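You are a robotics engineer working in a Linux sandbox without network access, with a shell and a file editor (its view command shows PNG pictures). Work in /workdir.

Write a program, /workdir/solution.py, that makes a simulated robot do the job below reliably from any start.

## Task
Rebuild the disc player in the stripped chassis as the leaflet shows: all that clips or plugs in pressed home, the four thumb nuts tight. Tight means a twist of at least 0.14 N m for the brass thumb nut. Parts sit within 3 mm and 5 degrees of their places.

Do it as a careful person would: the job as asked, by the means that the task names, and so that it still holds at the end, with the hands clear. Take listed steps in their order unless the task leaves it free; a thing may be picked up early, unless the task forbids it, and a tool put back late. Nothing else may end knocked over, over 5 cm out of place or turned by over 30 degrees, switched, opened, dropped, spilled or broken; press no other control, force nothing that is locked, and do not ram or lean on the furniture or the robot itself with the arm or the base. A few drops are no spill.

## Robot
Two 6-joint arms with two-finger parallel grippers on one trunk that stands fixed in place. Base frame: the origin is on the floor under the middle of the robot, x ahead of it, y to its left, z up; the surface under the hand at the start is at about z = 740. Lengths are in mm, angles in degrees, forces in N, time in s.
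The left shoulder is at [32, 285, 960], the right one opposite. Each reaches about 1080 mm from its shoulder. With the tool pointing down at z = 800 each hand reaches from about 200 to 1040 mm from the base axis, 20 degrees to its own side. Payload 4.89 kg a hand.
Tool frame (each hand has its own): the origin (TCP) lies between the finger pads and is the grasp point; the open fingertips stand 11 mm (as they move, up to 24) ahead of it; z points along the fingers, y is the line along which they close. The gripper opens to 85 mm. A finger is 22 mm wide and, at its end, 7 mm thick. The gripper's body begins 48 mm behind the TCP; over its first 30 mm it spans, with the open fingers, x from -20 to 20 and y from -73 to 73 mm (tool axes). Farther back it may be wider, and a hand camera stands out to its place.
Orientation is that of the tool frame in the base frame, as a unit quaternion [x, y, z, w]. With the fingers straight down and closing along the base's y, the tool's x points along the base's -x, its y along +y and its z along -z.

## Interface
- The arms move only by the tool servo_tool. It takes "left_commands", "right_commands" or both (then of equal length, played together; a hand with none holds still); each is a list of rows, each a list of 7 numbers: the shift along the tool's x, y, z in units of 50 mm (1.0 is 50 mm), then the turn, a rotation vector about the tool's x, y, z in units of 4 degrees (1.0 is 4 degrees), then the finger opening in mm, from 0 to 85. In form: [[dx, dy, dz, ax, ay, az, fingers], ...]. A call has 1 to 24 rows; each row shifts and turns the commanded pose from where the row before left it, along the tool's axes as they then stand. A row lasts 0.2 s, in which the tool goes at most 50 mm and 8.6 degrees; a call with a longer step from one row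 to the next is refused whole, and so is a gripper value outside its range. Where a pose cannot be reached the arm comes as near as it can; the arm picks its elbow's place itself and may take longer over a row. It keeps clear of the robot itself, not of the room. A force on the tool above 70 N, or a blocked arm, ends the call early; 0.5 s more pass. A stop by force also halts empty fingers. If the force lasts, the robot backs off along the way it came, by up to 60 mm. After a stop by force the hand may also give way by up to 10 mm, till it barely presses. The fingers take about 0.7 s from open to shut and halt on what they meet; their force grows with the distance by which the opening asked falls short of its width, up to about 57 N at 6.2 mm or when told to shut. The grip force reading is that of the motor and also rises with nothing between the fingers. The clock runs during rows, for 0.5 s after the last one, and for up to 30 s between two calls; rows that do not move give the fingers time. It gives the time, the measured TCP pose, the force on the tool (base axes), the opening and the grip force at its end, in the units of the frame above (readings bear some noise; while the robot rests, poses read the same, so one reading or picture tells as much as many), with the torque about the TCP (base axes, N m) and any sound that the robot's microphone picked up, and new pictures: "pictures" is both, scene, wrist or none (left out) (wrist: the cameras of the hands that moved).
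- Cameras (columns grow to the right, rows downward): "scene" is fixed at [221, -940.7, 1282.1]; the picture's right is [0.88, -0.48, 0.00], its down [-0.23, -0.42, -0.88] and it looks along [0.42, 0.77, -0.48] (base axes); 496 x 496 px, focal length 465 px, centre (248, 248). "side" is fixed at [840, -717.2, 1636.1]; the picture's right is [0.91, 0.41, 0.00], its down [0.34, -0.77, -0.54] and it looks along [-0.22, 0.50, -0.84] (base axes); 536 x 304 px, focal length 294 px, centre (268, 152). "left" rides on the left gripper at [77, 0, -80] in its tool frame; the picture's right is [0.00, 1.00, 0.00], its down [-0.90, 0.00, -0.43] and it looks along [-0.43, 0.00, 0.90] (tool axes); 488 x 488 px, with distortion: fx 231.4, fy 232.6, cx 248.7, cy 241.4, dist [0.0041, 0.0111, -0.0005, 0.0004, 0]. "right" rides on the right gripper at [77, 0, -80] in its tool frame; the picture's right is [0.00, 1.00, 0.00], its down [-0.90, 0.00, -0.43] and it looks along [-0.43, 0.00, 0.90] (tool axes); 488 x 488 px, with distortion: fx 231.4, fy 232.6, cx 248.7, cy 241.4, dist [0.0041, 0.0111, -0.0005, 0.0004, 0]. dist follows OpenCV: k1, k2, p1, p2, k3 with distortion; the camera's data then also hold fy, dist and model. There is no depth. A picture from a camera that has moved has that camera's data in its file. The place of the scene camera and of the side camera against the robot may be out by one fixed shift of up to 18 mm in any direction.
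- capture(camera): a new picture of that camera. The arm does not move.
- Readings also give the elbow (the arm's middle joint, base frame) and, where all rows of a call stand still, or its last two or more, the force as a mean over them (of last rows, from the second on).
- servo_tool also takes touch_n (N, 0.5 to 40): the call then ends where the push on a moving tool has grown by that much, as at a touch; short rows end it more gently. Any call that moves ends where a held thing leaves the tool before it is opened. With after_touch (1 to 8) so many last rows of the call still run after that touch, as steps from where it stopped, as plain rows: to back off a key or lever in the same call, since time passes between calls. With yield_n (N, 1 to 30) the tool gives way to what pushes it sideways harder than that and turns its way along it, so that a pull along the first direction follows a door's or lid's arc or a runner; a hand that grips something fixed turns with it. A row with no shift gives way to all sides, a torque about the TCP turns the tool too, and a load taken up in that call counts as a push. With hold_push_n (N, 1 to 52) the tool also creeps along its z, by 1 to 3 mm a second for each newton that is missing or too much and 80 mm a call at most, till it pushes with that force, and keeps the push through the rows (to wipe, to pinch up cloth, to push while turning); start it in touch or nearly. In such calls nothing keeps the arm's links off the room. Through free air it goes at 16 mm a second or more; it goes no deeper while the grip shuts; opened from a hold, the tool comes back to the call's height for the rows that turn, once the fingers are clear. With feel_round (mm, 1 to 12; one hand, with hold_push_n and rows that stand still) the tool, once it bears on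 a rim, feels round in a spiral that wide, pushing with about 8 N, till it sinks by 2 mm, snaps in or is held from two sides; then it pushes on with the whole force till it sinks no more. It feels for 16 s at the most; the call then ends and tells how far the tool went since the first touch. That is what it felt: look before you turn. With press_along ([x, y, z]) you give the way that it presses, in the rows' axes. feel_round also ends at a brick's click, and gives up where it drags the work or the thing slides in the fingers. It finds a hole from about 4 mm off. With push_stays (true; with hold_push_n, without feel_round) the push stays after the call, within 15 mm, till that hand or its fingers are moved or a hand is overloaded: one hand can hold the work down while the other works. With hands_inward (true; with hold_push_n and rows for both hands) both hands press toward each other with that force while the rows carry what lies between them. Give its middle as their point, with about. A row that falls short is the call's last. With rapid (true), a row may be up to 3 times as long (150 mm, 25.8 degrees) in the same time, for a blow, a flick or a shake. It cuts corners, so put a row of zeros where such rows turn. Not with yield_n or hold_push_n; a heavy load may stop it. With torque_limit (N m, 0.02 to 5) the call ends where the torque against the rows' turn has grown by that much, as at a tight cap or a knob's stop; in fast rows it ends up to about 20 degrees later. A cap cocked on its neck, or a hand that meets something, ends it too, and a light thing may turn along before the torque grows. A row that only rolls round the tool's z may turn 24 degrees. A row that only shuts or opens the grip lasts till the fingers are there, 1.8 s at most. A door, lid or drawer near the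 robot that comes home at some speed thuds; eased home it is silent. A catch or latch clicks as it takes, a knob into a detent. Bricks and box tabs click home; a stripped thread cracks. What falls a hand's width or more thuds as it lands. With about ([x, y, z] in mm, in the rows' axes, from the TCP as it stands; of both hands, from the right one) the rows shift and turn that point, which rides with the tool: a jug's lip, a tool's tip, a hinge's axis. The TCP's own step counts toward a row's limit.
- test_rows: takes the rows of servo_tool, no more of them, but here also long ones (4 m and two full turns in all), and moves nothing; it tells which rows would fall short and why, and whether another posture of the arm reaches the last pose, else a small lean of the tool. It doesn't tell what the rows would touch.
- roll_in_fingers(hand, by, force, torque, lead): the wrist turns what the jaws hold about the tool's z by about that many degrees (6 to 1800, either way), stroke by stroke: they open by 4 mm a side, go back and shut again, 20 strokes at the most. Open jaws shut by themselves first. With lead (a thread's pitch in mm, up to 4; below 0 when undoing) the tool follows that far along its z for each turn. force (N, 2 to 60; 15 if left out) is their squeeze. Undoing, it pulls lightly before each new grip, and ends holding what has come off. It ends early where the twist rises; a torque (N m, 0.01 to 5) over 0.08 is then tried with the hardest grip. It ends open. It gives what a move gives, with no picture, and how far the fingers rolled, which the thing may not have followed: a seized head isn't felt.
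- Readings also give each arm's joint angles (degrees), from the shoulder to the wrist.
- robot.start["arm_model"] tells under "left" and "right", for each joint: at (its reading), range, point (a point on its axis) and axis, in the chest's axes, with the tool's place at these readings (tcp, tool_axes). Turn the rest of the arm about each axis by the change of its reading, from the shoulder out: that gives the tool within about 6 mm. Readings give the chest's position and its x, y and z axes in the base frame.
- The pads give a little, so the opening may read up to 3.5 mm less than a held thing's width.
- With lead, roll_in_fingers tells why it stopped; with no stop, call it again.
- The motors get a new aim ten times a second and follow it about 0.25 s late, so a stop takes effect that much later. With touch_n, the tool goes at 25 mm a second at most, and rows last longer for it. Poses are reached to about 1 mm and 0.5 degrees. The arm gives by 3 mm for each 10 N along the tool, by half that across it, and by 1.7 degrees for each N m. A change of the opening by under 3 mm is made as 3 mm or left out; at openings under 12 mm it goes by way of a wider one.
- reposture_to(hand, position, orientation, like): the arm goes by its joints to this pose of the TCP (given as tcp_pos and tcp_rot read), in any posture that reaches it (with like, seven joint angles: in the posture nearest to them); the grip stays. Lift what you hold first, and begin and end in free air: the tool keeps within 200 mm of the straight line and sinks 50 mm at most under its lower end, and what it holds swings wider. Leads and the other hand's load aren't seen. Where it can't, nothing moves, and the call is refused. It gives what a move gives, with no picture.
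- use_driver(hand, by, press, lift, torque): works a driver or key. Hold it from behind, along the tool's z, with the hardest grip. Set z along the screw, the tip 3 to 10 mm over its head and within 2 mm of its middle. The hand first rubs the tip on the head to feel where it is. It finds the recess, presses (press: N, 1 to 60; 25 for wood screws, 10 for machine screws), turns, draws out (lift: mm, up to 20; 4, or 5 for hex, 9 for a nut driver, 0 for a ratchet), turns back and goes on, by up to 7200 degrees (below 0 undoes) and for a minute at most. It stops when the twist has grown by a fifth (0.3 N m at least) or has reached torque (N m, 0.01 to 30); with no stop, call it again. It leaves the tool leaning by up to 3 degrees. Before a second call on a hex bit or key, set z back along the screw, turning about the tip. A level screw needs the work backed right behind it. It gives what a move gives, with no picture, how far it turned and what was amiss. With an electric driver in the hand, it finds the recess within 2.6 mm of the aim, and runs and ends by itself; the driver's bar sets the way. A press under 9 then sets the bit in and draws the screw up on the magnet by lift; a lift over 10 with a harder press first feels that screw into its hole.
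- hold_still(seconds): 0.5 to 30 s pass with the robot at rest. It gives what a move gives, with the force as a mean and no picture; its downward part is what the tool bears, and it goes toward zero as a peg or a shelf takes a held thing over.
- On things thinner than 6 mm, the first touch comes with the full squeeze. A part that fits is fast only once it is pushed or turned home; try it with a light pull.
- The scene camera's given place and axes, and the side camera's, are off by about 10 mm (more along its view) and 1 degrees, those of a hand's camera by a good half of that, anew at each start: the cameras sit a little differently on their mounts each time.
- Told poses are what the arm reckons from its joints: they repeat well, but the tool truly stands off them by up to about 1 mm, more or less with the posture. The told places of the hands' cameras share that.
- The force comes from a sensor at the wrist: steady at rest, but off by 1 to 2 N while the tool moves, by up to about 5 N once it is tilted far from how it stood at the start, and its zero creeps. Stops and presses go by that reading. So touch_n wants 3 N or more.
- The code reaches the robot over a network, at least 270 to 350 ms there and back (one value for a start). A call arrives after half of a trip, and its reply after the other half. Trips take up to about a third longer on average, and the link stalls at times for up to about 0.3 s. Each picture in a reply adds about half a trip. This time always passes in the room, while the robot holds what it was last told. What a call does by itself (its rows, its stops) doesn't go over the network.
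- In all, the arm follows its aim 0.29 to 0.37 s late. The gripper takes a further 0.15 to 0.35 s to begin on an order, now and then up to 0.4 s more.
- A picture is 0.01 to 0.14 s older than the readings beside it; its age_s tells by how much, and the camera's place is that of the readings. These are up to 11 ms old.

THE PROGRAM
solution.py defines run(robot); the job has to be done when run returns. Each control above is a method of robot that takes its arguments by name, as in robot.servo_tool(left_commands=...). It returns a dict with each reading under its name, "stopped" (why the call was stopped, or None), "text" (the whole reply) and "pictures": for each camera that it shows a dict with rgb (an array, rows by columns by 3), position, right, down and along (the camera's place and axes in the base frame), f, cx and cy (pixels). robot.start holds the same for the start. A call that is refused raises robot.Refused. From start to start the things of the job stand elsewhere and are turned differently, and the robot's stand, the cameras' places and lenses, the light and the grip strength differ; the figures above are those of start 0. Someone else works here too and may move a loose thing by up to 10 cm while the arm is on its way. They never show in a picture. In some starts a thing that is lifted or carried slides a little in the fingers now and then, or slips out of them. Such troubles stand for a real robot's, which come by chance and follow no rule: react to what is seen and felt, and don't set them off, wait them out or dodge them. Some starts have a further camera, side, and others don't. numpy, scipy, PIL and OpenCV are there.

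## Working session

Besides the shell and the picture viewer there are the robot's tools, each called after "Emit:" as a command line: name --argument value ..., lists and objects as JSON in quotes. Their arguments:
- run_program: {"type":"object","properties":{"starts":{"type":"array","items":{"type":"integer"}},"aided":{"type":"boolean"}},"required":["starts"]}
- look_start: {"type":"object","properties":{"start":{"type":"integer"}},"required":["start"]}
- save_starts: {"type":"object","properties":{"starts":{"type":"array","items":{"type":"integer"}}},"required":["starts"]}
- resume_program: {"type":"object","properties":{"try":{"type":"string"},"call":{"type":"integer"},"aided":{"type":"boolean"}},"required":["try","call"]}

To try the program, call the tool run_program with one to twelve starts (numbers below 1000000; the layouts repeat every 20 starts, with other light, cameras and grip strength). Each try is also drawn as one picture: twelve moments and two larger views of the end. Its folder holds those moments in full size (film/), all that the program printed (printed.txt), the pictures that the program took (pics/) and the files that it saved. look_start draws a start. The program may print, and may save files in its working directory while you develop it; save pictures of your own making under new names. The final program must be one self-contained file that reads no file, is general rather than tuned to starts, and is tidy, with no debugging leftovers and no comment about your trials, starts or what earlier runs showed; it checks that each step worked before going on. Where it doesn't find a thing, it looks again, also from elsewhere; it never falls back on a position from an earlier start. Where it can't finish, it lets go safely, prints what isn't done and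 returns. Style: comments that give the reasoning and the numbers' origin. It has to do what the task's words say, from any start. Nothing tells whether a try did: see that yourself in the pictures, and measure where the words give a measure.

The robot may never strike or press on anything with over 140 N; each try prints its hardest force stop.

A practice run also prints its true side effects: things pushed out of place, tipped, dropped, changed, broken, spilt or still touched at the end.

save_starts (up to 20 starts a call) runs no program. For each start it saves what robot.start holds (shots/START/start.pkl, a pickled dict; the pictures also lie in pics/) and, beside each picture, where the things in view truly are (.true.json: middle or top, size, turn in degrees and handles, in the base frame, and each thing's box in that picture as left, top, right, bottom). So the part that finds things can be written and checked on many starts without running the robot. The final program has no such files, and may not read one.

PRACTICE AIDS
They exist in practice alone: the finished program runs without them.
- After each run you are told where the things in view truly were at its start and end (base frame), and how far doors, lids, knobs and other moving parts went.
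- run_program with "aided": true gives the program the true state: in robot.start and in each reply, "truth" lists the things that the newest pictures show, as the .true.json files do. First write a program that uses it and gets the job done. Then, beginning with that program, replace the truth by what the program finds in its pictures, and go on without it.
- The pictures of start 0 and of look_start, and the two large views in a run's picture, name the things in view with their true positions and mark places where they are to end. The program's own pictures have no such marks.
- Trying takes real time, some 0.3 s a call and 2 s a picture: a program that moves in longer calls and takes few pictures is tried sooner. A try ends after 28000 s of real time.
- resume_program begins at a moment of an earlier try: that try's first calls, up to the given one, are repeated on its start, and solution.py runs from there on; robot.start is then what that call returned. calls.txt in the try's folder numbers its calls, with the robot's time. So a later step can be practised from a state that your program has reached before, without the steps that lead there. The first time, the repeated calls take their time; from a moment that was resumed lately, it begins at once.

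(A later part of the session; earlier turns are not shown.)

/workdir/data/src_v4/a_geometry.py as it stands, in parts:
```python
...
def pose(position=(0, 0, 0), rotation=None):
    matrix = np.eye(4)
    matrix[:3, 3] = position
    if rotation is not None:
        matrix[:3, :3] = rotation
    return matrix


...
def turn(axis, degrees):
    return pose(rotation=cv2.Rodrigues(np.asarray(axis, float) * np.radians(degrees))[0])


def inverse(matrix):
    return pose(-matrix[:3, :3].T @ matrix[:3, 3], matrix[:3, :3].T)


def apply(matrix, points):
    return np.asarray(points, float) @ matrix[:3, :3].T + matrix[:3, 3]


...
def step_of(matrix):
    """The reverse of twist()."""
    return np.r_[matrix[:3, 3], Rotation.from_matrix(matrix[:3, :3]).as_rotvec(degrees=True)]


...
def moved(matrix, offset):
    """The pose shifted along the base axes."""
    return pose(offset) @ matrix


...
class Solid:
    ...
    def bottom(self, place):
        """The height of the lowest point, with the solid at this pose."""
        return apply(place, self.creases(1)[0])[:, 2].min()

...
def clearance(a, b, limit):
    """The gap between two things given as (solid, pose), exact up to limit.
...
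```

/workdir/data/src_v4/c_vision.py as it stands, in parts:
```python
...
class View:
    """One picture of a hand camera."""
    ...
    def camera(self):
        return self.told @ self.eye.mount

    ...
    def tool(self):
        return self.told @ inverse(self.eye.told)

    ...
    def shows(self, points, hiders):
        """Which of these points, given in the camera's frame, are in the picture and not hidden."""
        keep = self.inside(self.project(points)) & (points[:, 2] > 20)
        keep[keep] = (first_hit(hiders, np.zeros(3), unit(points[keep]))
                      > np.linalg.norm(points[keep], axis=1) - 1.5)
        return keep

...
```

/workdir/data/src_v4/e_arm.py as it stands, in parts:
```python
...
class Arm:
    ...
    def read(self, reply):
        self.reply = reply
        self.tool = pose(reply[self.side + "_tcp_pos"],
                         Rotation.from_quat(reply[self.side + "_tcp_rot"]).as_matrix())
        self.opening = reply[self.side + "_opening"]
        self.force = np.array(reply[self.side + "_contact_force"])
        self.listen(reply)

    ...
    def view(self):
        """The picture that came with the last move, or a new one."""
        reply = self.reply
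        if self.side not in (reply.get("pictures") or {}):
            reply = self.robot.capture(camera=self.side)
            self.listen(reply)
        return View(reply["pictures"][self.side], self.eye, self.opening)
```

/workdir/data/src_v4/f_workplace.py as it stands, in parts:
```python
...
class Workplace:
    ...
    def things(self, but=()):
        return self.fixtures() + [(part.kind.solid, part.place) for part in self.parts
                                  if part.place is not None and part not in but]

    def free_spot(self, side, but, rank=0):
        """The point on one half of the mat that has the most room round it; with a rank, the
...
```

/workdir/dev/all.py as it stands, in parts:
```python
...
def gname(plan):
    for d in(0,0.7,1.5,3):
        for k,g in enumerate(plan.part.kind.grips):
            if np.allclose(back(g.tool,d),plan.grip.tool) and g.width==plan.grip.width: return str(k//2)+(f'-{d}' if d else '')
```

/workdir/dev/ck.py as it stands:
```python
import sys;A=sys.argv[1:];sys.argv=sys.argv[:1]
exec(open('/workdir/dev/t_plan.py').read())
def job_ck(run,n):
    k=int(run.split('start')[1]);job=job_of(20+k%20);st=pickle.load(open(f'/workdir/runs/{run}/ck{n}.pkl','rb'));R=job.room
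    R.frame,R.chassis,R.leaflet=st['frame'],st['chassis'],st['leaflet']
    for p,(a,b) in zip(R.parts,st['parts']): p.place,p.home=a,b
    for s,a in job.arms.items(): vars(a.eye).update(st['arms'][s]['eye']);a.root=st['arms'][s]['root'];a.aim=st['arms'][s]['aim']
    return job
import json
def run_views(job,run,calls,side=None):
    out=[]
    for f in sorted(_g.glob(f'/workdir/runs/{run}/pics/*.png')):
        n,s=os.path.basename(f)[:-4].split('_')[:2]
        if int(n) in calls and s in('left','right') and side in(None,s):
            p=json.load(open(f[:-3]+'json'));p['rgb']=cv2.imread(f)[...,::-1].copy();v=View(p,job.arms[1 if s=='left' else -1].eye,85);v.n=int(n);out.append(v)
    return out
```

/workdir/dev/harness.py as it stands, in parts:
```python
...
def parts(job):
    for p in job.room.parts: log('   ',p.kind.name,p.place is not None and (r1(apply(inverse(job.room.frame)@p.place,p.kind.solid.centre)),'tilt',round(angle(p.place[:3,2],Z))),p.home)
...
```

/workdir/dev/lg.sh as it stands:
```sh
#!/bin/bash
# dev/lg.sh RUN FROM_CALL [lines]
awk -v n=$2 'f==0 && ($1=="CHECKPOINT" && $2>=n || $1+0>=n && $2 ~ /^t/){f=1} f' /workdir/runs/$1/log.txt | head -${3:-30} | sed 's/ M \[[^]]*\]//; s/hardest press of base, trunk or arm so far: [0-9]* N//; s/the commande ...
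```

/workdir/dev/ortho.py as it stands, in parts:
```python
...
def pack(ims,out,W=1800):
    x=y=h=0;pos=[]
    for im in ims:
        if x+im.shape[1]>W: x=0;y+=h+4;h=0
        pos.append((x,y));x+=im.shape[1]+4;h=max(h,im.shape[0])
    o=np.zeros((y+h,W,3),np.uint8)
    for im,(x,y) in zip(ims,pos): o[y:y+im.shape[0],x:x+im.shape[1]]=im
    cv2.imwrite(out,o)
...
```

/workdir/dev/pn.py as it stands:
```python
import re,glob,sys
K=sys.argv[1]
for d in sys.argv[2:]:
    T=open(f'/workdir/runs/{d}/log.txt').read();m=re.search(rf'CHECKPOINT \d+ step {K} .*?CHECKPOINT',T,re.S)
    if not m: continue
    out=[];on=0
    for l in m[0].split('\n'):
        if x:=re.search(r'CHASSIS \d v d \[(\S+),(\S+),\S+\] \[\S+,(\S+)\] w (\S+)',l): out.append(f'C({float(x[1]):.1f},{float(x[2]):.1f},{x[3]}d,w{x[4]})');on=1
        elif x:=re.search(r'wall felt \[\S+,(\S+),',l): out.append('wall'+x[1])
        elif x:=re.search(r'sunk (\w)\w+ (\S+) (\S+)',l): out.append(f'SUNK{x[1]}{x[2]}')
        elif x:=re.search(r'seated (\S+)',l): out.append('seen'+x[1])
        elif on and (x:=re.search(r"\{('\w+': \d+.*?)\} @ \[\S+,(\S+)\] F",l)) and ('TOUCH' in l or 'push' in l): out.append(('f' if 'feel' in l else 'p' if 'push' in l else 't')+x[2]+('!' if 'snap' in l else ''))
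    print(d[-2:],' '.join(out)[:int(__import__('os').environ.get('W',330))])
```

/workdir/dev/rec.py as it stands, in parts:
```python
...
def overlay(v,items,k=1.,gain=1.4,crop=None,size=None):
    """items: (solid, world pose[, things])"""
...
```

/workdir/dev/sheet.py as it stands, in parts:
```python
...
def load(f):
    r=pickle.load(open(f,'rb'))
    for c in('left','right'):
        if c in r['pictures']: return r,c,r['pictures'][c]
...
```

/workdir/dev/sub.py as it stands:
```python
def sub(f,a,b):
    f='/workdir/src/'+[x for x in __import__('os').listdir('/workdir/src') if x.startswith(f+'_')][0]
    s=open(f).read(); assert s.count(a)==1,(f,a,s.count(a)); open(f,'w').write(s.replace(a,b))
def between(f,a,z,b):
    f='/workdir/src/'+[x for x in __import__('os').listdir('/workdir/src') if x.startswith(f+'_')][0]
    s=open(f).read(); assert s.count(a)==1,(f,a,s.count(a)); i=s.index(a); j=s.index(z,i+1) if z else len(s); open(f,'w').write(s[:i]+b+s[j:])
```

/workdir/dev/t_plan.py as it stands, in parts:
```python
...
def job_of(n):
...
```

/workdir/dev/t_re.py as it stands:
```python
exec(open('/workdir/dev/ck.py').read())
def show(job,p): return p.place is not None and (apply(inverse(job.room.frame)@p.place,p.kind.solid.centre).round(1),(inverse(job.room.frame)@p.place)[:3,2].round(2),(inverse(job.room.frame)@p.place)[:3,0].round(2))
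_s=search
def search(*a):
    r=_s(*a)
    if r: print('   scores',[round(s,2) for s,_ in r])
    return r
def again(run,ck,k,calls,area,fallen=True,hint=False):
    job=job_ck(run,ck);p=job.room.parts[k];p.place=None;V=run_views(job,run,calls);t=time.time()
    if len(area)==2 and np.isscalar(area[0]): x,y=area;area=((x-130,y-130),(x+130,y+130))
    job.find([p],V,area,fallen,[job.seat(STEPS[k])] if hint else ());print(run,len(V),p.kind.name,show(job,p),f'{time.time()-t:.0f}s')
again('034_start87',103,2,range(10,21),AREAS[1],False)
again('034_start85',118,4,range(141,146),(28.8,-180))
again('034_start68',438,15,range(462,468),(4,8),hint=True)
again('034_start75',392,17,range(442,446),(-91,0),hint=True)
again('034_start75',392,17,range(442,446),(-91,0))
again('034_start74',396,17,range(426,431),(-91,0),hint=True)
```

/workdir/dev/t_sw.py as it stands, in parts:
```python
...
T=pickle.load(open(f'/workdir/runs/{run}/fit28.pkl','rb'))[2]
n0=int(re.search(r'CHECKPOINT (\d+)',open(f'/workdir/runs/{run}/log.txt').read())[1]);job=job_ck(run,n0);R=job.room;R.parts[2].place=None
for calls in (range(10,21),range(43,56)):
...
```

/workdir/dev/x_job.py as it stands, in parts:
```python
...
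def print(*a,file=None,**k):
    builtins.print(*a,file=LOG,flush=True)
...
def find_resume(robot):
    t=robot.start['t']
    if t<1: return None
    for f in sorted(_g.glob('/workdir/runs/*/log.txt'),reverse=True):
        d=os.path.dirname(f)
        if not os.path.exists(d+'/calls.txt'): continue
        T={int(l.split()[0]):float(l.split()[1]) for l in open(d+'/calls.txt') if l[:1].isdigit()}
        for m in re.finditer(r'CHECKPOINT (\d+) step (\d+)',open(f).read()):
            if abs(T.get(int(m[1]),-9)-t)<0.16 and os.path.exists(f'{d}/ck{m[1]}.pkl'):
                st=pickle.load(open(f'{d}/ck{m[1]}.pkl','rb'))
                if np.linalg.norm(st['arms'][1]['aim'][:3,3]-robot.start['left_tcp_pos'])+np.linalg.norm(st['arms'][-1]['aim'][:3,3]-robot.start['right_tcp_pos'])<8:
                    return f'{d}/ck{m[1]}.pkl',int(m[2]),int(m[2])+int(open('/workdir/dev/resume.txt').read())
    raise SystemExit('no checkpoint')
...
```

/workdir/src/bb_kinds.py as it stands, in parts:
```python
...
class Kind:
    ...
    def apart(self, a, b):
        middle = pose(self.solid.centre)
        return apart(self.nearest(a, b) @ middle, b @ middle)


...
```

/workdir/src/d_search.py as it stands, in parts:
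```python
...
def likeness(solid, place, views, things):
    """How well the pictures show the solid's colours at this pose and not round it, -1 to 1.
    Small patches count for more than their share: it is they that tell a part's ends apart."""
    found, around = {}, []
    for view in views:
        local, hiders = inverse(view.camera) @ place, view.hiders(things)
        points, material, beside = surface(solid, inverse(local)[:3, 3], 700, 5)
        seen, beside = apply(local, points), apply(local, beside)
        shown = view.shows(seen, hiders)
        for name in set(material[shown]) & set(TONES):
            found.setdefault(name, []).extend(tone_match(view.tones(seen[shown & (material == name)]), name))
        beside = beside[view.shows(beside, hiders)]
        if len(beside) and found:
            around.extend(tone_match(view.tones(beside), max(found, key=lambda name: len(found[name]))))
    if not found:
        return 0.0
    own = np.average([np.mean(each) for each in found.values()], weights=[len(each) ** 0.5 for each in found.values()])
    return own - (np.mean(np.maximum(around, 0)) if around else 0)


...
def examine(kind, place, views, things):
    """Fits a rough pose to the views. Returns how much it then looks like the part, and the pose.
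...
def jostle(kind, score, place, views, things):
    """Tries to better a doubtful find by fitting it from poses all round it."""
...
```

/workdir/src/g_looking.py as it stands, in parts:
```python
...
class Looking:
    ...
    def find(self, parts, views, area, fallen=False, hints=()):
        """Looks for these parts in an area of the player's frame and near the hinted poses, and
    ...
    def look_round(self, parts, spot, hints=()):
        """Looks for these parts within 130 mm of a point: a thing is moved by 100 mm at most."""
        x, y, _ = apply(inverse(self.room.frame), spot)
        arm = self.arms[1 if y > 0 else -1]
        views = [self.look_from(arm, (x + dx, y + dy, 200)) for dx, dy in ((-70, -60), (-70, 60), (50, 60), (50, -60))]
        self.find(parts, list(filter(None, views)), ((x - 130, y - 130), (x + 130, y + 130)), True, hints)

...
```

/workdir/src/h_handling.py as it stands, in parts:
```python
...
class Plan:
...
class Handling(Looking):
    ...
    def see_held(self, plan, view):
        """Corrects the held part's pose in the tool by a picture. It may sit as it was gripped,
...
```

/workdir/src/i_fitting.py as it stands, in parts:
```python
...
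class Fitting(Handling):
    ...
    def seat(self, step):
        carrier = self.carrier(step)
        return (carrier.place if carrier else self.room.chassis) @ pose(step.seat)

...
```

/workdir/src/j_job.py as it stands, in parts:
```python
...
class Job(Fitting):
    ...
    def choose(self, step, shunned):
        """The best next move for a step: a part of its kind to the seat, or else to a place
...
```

```bash
cd /workdir && python - <<'E'
import glob,json,os
for run,lo,hi in (('034_start68',480,540),('034_start75',465,505),('034_start74',455,490)):
    o=[]
    for f in sorted(glob.glob(f'/workdir/runs/{run}/pics/*t.json')):
        n=int(os.path.basename(f)[:3])
        if lo<n<hi:
            p=json.load(open(f))['position']
            o.append(f'{n}{os.path.basename(f)[4]}({p[0]:.0f},{p[1]:.0f},{p[2]-748:.0f})')
    print(run,*o[:16])
E
```

```text
034_start68 495r(519,-76,176) 496r(798,-235,164) 497r(738,-242,138) 504r(635,-47,180) 517r(623,-50,174) 520l(568,-22,197) 522l(570,98,197) 523l(689,97,197) 524l(689,-23,196) 525l(428,266,166) 526l(569,265,168) 527l(708,264,166) 528l(777,153,167) 529l(788,264,166) 530l(849,393,166) 531l(709,394,166)
034_start75 466r(513,-36,269) 467r(513,84,269) 469l(512,-34,273) 471l(512,86,272) 472l(619,-43,211) 473l(619,177,211) 474l(735,80,191) 475l(735,140,167) 482l(485,100,211) 495l(485,103,177) 497l(414,-32,211) 498l(415,88,212) 499l(536,87,212) 500l(534,-33,211) 501l(370,262,183) 502l(511,261,182)
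034_start74 456l(673,0,198) 457l(674,221,198) 458l(779,129,191) 459l(780,190,166) 466l(539,150,208) 481l(536,151,176) 484r(462,20,199) 485r(464,140,201) 486r(585,139,201) 487r(584,19,201) 489l(566,14,259)
```

```bash
cd /workdir && python - <<'E'
s=open('dev/t_re.py').read();s=s[:s.index("again('034_start87'")]
open('dev/t_re.py','w').write(s)
E
cat > /tmp/t.py <<'E'
exec(open('/workdir/dev/t_re.py').read())
again('034_start85',118,4,range(172,176),(28.8,-180))
again('034_start68',438,15,range(520,525),(4,8),hint=True)
again('034_start75',392,17,range(497,501),(-91,0),hint=True)
again('034_start75',392,17,range(497,501),(-91,0))
again('034_start74',396,17,range(484,488),(-91,0),hint=True)
E
python /tmp/t.py
```

```text
   scores [np.float64(0.4)]
034_start85 4 tuner (array([  62.6, -208.8,   17. ]), array([ 0.04, -0.06, -1.  ]), array([0.88, 0.47, 0.01])) 4s
034_start68 4 clamp bridge False 13s
   scores [np.float64(0.5)]
034_start75 4 front panel (array([-92.4,   1.4,  36.8]), array([-0.04, -0.  ,  1.  ]), array([1.  , 0.  , 0.04])) 3s
034_start75 4 front panel False 6s
   scores [np.float64(0.48)]
034_start74 4 front panel (array([-91.7,  -0.1,  37.7]), array([-0.03, -0.  ,  1.  ]), array([1.  , 0.  , 0.03])) 3s
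```

```bash
cd /workdir && cat > /tmp/t.py <<'E'
exec(open('/workdir/dev/t_re.py').read())
run='034_start68';job=job_ck(run,438);R=job.room;p=R.parts[15];p.place=None;K=p.kind;V=run_views(job,run,range(520,525));things=[e for e in R.things() if e[0] not in(GROUND,FURNITURE)]
s,q=examine(K,job.seat(STEPS[15]),V,things);print(s,step_of(inverse(job.seat(STEPS[15]))@q),likeness(K.solid,q,V,things))
s,q=jostle(K,s,q,V,things);print(s,step_of(inverse(job.seat(STEPS[15]))@q),likeness(K.solid,q,V,things),[round(clearance((K.solid,q),e,0),1) for e in things])
pack([overlay(v,[(K.solid,q)],crop=25,size=330) for v in V])
exec(open('/workdir/dev/t_nut.py').read().split('def loadfit')[0]) if 0 else None
name,p0,p1,fr,th,vs=pickle.load(open(f'/workdir/runs/{run}/fit211.pkl','rb'));s=vs[0]
v=View.__new__(View);vars(v).update(s);e=Eye(None);vars(e).update(s['eye']);v.eye=e;v.rgb=cv2.imdecode(s['rgb'],1);v.smooth=cv2.GaussianBlur(v.rgb.astype(np.uint16)*256,(0,0),0.6)
pl=Plan(0,p,job.arms[-1],None,None,0,None,inverse(v.tool)@p0);job.arms[-1].opening=31.6;job.see_held(pl,v);print('held',step_of(inverse(p0)@v.tool@pl.hold))
E
python /tmp/t.py
```

```text
0.16737340001525766 [ -3.67   0.15   3.57   2.81 -14.05   2.53] -0.6549418876590744
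0.16737340001525766 [ -3.67   0.15   3.57   2.81 -14.05   2.53] -0.6549418876590744 [0, 0, 0, 0, 0, 0, 0, 0, 0, 0, 0, 0, 0, np.float64(-1.1), 0, 0, 0, 0, 0, 0]
held [ 0.09 -0.09  1.47 -0.05 -0.03  4.84]
```

View /workdir/view/a.png

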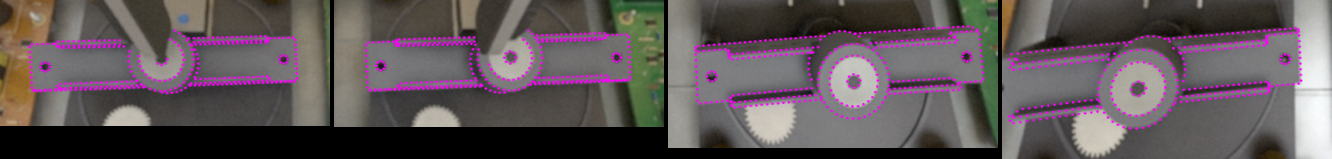

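```bash
cd /workdir && python - <<'E'
exec(open('/workdir/dev/sub.py').read())
sub('d','''        beside = beside[view.shows(beside, hiders)]
''','''        beside = beside[view.shows(1e3 * beside, [each for each in hiders if each[0] is not GROUND])]  # on bare ground
''')
sub('g','((-70, -60), (-70, 60), (50, 60), (50, -60))','((-70, -35), (-70, 35), (50, 60), (50, -60))')
E
grep -n "likeness(" src/*.py; python /tmp/t.py | cut -c1-100
```

```text
src/d_search.py:36:def likeness(solid, place, views, things):
src/d_search.py:183:    return worth + 0.3 * likeness(solid, place, views, things) - 0.08 * (overlap - 2.5), place
src/h_handling.py:187:            tries.append((worth + 0.3 * likeness(kind.solid, place, views, others) - 0.04 * bool(k), worth, place))
0.2730479737943638 [ -3.67   0.15   3.57   2.81 -14.05   2.53] -0.3026933083953872
0.2730479737943638 [ -3.67   0.15   3.57   2.81 -14.05   2.53] -0.3026933083953872 [0, 0, 0, 0, 0, 0
held [ 0.09 -0.09  1.47 -0.05 -0.03  4.84]
```

```bash
cd /workdir && python - <<'E'
exec(open('/workdir/dev/sub.py').read())
sub('d','''    return own - (np.mean(np.maximum(around, 0)) if around else 0)
''','''    # Glare can spoil any colour, so it must not outvote the many edges of a large part.
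    return max(own - (np.mean(np.maximum(around, 0)) if around else 0), -10 / solid.extent)
''')
E
python /tmp/t.py | cut -c1-100 | head -1
cat > dev/t_fall.py <<'E'
import sys;A=sys.argv[1:];sys.argv=sys.argv[:1]
exec(open('/workdir/dev/t_plan.py').read())
for n in map(int,A):
    job=job_of(n);R=job.room;rng=np.random.default_rng(n)
    for k,step in enumerate(STEPS):
        part=next(p for p in R.parts if p.kind.name==step.name and not p.home);K=part.kind;S=K.solid
        for j,(rest,_) in enumerate(K.falls):
            p=pose(R.free_spot(K.side or 1,[part],1))@turn(Z,rng.uniform(0,360))@rest@pose(-S.centre);part.place=moved(p,Z*(R.frame[2,3]-S.bottom(p)));o=[];t=time.time()
            for _ in range(5):
                plan=job.choose(step,())
                o.append(plan and f'{plan.arm.side[0]}{gname(plan)}{plan.goal.kind[0]}')
                if not plan or plan.goal.kind=='seat': break
                part.place=plan.goal.place
            print(n,K.name,j,o,f'{time.time()-t:.0f}s',flush=True)
        part.place=job.seat(step);part.home=True
E
python dev/t_fall.py 20 21
```

```text
0.3216940579003433 [ -3.67   0.15   3.57   2.81 -14.05   2.53] -0.1405396947087889
20 switch 0 ['l4m', 'l3m', 'l0s'] 0s
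20 switch 1 ['lNoned', 'l4m', 'l3m', 'l0s'] 2s
20 switch 2 ['l5m', 'l0s'] 0s
20 tuner 0 ['r2m', 'r1h', 'r0s'] 1s
20 tuner 1 ['r7h', 'r0s'] 0s
20 cooler 0 ['r5m', 'r4m', 'r0s'] 0s
21 switch 0 ['lNoned', 'l4m', 'r3m', 'r0s'] 2s
21 switch 1 ['lNoned', 'l4m', 'r3m', 'r0s'] 2s
21 switch 2 ['l5m', 'l0s'] 0s
21 tuner 0 ['r2m', 'r1h', 'r0s'] 0s
21 tuner 1 ['rNoned', 'r7h', 'r0s'] 1s
21 cooler 0 ['rNoned', 'r5m', 'r4m', 'r0s'] 2s
```

```bash
cd /workdir && cat > dev/t_surv.py <<'E'
# replays the survey's searches on a run's pictures; compares with the poses that the run had after its survey
exec(open('/workdir/dev/ck.py').read())
_s=search;SC=[]
def search(kind,*a):
    r=_s(kind,*a);SC.extend((round(s,2),kind.name[:5]) for s,_ in r);return r
for run in A:
    n0=int(re.search(r'CHECKPOINT (\d+)',open(f'/workdir/runs/{run}/log.txt').read())[1]);job=job_ck(run,n0);R=job.room;old=[p.place for p in R.parts];SC.clear()
    for p in R.parts: p.place=None
    over=[];swept={};t=time.time()
    for s,h in((1,'left'),(-1,'right')):
        V=run_views(job,run,range(1,48),h);over+=V[:5];swept[s]=[]
        for v in V[5:14]:
            swept[s].append(v);c=apply(inverse(R.frame),v.camera[:3,3])
            if c[0]<-170 and len(swept[s])>3: break
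    swept[0]=over+[v for s in(1,-1) for v in swept[s] if apply(inverse(R.frame),v.camera[:3,3])@(1,-s/2,0)>-130]
    for side in (0,1,-1): job.find([p for p in R.parts if p.kind.side==side],swept[side],AREAS[side])
    bad=[]
    for p in R.parts:
        if p.place is None: bad.append('MISS '+p.kind.name);continue
        d=min(p.kind.apart(p.place,o) for q,o in zip(R.parts,old) if q.kind is p.kind and o is not None)
        if d[0]>3 or d[1]>15: bad.append(f'{p.kind.name} {np.round(d)} at {apply(inverse(R.frame),p.place[:3,3]).round()}')
    print(run,len(swept[1]),len(swept[-1]),f'{time.time()-t:.0f}s',[(float(a),b) for a,b in sorted(SC)[:2]],bad,flush=True)
E
(OMP_NUM_THREADS=1 python dev/t_surv.py $(ls runs | grep ^034 | head -10) > /tmp/a.txt 2>&1 &) ; OMP_NUM_THREADS=1 timeout 570 python dev/t_surv.py 034_start87 034_start98 033_start60 033_start61 033_start62 033_start63 033_start66 033_start70 033_start72 033_start73; cat /tmp/a.txt
```

```text
034_start87 9 9 45s [(0.36, 'switc'), (0.46, 'mains')] ['switch [415. 163.] at [207. 418.   0.]']
034_start98 9 9 38s [(0.43, 'thumb'), (0.47, 'switc')] []
033_start60 9 9 34s [(0.42, 'fuse'), (0.53, 'thumb')] []
033_start61 9 9 35s [(0.44, 'mains'), (0.53, 'switc')] []
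033_start62 9 9 27s [(0.48, 'tuner'), (0.5, 'mains')] []
033_start63 9 9 33s [(0.47, 'mains'), (0.48, 'tuner')] []
033_start66 9 9 33s [(0.56, 'coole'), (0.57, 'clamp')] []
033_start70 9 9 34s [(0.41, 'coole'), (0.5, 'mains')] ['front panel [3. 0.] at [158.  38.   2.]']
033_start72 9 9 29s [(0.39, 'mains'), (0.44, 'switc')] []
033_start73 9 9 30s [(0.4, 'tuner'), (0.54, 'mains')] []
034_start68 9 9 33s [(0.39, 'switc'), (0.44, 'thumb')] []
034_start69 9 9 28s [(0.39, 'tuner'), (0.48, 'mains')] ['front panel [4. 0.] at [158.  45.   0.]']
034_start71 9 9 34s [(0.43, 'tuner'), (0.57, 'mains')] []
034_start74 9 9 31s [(0.43, 'mains'), (0.53, 'fuse')] []
034_start75 9 9 31s [(0.51, 'clamp'), (0.52, 'tuner')] []
034_start76 9 9 30s [(0.38, 'tuner'), (0.44, 'coole')] []
034_start77 9 9 35s [(0.51, 'tuner'), (0.53, 'fuse')] []
034_start79 9 9 33s [(0.47, 'mains'), (0.5, 'front')] ['front panel [3. 0.] at [157.  41.   1.]']
034_start84 9 9 36s [(0.39, 'tuner'), (0.49, 'mains')] []
034_start85 9 9 31s [(0.5, 'tuner'), (0.52, 'coole')] ['front panel [4. 0.] at [158.  40.   2.]']
```

```bash
cd /workdir && W=170 bash dev/lg.sh 034_start74 103 16 | grep -v fit#; W=170 bash dev/lg.sh 034_start87 175 14 | grep -v fit#; python dev/pn.py 3 $(ls runs | grep -E '^034') | sed 's/C([^)]*) //g' | cut -c1-200
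```

```text
CHECKPOINT 103 step 3 fuse real 466 cpu 45
PLAN fuse 1.9 left open 44 grip 0 -> seat from [15.7,345.0,4.4] z[0.0,0.0,1.0]
  104 t293 l 10r j85  @ [75.0,344.9,82.4] F [0.3,0.0,0.5] o 84.7 0.1 
   seen True [15.4,344.7,5.4] z[0.0,0.0,1.0] truth-belief [0.1,0.1,-1.6]
  106 t298 l 3r j44  @ [15.2,345.5,53.8] F [0.1,0.4,0.2] o 44.1 0.1 
  107 t300 l 5r j44 {'touch_n': 6} @ [14.5,344.6,28.8] F [0.4,0.5,0.1] o 44.1 0.1 
  108 t302 l 3r j0  @ [15.4,346.0,30.4] F [0.0,1.8,4.4] o 0.0 41.0 
  109 t305 l 1r j44  @ [15.2,345.9,30.4] F [0.2,0.5,0.4] o 44.1 0.0 
fuse: the fingers did not close on it
  110 t307 l 6r j44 {'touch_n': 20} @ [15.0,345.6,59.2] F [0.5,0.2,0.2] o 44.1 0.1 
  111 t309 l 5r j85  @ [1.3,282.7,104.7] F [1.1,0.1,0.9] o 85.3 0.1 
   look_round ['[15.9,341.8,4.8] z[0.0,0.0,1.0]']
PLAN fuse 2.9 left open 44 grip 1 -> seat from [15.9,341.8,4.8] z[0.0,0.0,1.0]
CHECKPOINT 175 step 3 fuse real 863 cpu 219
PLAN fuse 3.4 left open 37.0 grip 3 -> mat from [217.7,251.2,-4.1] z[0.3,-0.1,0.9]
  176 t640 l 10r j85  @ [262.2,236.6,88.6] F [-0.8,0.1,-0.8] o 85.2 0.1 
   seen True [218.6,250.9,-5.0] z[0.3,-0.2,0.9] truth-belief [-1.4,0.7,0.5]
  178 t644 l 3r j37  @ [216.1,252.6,42.6] F [-0.3,1.0,-0.5] o 36.9 0.0 
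  179 t646 l 5r j37 {'touch_n': 6} @ [220.0,250.6,25.8] F [-0.5,0.5,-0.3] o 37.2 0.1 r5 TOUCH
fuse: the fingers met something
  180 t648 l 6r j37 {'touch_n': 20} @ [212.7,254.2,54.8] F [-0.2,0.1,-0.6] o 36.9 0.1 
  181 t651 l 8r j85  @ [209.1,198.1,101.8] F [-0.4,0.3,-0.4] o 85.2 0.2 
   look_round ['[217.7,250.9,-4.3] z[0.3,-0.1,0.9]']
PLAN fuse 4.9 left open 8.8 grip 9 -> mat from [217.7,250.9,-4.3] z[0.3,-0.1,0.9]
68 t61.3 SUNKT[0.1,0.0,4.5] seen2.5 t63.4 p63.1 p62.8 p60.2!
69 t60.9 SUNKT[-0.1,0.7,4.5] seen2.5 t64.0 p63.5 p63.0 p61.1 p60.1!
71 t60.9 SUNKT[0.3,-0.2,3.5] seen2.1 t64.1 p63.8 p63.5 p60.7!
74 t61.5 SUNKT[0.3,-0.2,3.8] seen2.1 t64.4 p63.9 p63.2 p61.3!
75 t60.7 SUNKT[-0.2,0.0,4.2] seen2.3 t64.0 p63.5 p62.3 p60.2!
76 t60.3 SUNKT[-0.6,-0.4,4.5] seen2.8 t63.5 p62.7 p62.2 p59.9!
77 t61.3 SUNKT[0.4,0.6,3.9] seen4.2 t64.7 p64.1 p63.6 p62.3 p62.2 p62.1 p62.0 p62.0 p60.9!
79 t61.4 SUNKT[0.6,0.3,4.4] seen2.7 t64.8 p64.0 p63.1 p62.9 p61.1!
84 t61.2 SUNKT[-0.6,-0.2,4.1] seen2.9 t64.9 p64.1 p64.0 p61.2!
85 t61.0 SUNKT[-0.5,-0.2,5.5] seen3.4 t64.4 p63.6 p63.2 p61.1!
87 t61.0 SUNKT[0.4,-0.3,3.6] seen4.2 t64.5 p64.1 p62.1!
98 t61.1 SUNKT[0.3,0.1,3.9] seen2.8 t64.4 p64.1 p63.6 p62.5 p62.4 p62.3 p60.5!
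```

```bash
cd /workdir && ls && wc -l src/*.py && cat solution.py && cat dev/x_job.py && cat dev/resume.txt && ls runs | tail -5
```

```text
data
dev
pics
runs
shots
solution.py
src
start0
t_tri.py
t_truth.py
view
   258 src/a_geometry.py
   132 src/b_models.py
   184 src/bb_kinds.py
   260 src/c_vision.py
   306 src/d_search.py
   168 src/e_arm.py
   108 src/f_workplace.py
   152 src/g_looking.py
   263 src/h_handling.py
   188 src/i_fitting.py
   146 src/j_job.py
  2165 total
exec(open('/workdir/dev/x_job.py').read())
# the whole job with logging; RESUME = (checkpoint path, first step) to go on from a checkpoint
exec(open('/workdir/dev/harness.py').read())
import builtins
def print(*a,file=None,**k):
    builtins.print(*a,file=LOG,flush=True)
TN={'front panel':'black front panel','drive':'black disc drive','decoder board':'green decoder board','mains board':'brown mains board','display':'blue display board','clamp bridge':'grey clamp bridge','cooler':'finned cooler','switch':'mains switch block','tuner':'tuner module','thumb nut':'brass thumb nut','damper':'blue rubber damper','fuse':'white ceramic fuse'}
def true_at(job,part):
    c=apply(part.place,part.kind.solid.centre);ts=[t for t in job.robot.last if t['name']==TN[part.kind.name] and 'centre' in t]
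    if not ts: return ''
    t=min(ts,key=lambda t:np.linalg.norm(np.array(t['centre'])-c));return 'truth-belief '+r1(np.array(t['centre'])-c)
def wrap_after(cls,name,after):
    f=getattr(cls,name)
    def g(self,*a,**k):
        r=f(self,*a,**k);after(self,r,*a,**k);return r
    setattr(cls,name,g)
def where(job,part): return r1(apply(inverse(job.room.frame)@part.place,part.kind.solid.centre))+' z'+r1((inverse(job.room.frame)@part.place)[:3,2])
wrap_after(Job,'choose',lambda j,p,s,*a:log('PLAN',s.name,p and f'{p.cost:.1f} {p.arm.side} open {p.opening} grip {gname(p)} -> {p.goal.kind} from {where(j,p.part)}'))
wrap_after(Job,'close_look',lambda j,r,p:log('   seen',r,where(j,p.part),true_at(j,p.part)))
def rel(arm,tool,t=''): log('     off seat',t,r1(arm.tool[:3,3]-tool[:3,3]),r1(step_of(arm.tool@inverse(tool))[3:]))
wrap_after(Job,'line_up',lambda j,r,s,p:rel(p.arm,r,'hover'))
wrap_after(Job,'sink',lambda j,r,arm,seated,*a:rel(arm,seated,f'sunk {r}'))
wrap_after(Job,'see_seated',lambda j,r,step,plan,*a:log(f'   seated {r:.1f}',true_at(j,plan.part)))
wrap_after(Job,'survey',lambda j,r:(log('frame',r1(j.room.frame[:3,3])),parts(j)))
wrap_after(Job,'look_round',lambda j,r,ps,*a:log('   look_round',[p.place is not None and where(j,p) for p in ps if not p.home]))
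wrap_after(Job,'look_again',lambda j,r,ps,h:log('   look_again',[(p.kind.name,p.place is not None) for p in ps if p.place is None]))
_co=Job.carry_out
def co(self,step):
    k=next(i for i,s in enumerate(STEPS) if s is step);save(self,f'step {k} {step.name}');SHOW[0]=1;_co(self,step)
Job.carry_out=co
def find_resume(robot):
    t=robot.start['t']
    if t<1: return None
    for f in sorted(_g.glob('/workdir/runs/*/log.txt'),reverse=True):
        d=os.path.dirname(f)
        if not os.path.exists(d+'/calls.txt'): continue
        T={int(l.split()[0]):float(l.split()[1]) for l in open(d+'/calls.txt') if l[:1].isdigit()}
        for m in re.finditer(r'CHECKPOINT (\d+) step (\d+)',open(f).read()):
            if abs(T.get(int(m[1]),-9)-t)<0.16 and os.path.exists(f'{d}/ck{m[1]}.pkl'):
                st=pickle.load(open(f'{d}/ck{m[1]}.pkl','rb'))
                if np.linalg.norm(st['arms'][1]['aim'][:3,3]-robot.start['left_tcp_pos'])+np.linalg.norm(st['arms'][-1]['aim'][:3,3]-robot.start['right_tcp_pos'])<8:
                    return f'{d}/ck{m[1]}.pkl',int(m[2]),int(m[2])+int(open('/workdir/dev/resume.txt').read())
    raise SystemExit('no checkpoint')
def run(robot):
    RESUME=find_resume(robot);log('RESUME',RESUME)
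    if RESUME: job=load(Job,robot,RESUME[0])
    else: px=Proxy(robot);job=px.job=Job(px)
    try:
        if RESUME:
            for step in STEPS[RESUME[1]:RESUME[2]]: job.carry_out(step)
        else: job.work()
    except Exception: log('GAVE UP',traceback.format_exc())
    save(job,'end');job.leave()
    left=[p.kind.name for p in job.room.parts if not p.home];log('RESULT',left);builtins.print('left',len(left),left[:1])
wrap_after(Job,'plan_drag',lambda j,r,p:log('   DRAG',r and r1((r.goal.place-r.start)[:3,3])))
wrap_after(Job,'find_wall',lambda j,r,arm,seat,hold:log('   wall felt',r1(r[:3,3]-seat[:3,3]),'F',r1(arm.force)))
1
034_start79
034_start84
034_start85
034_start87
034_start98
```

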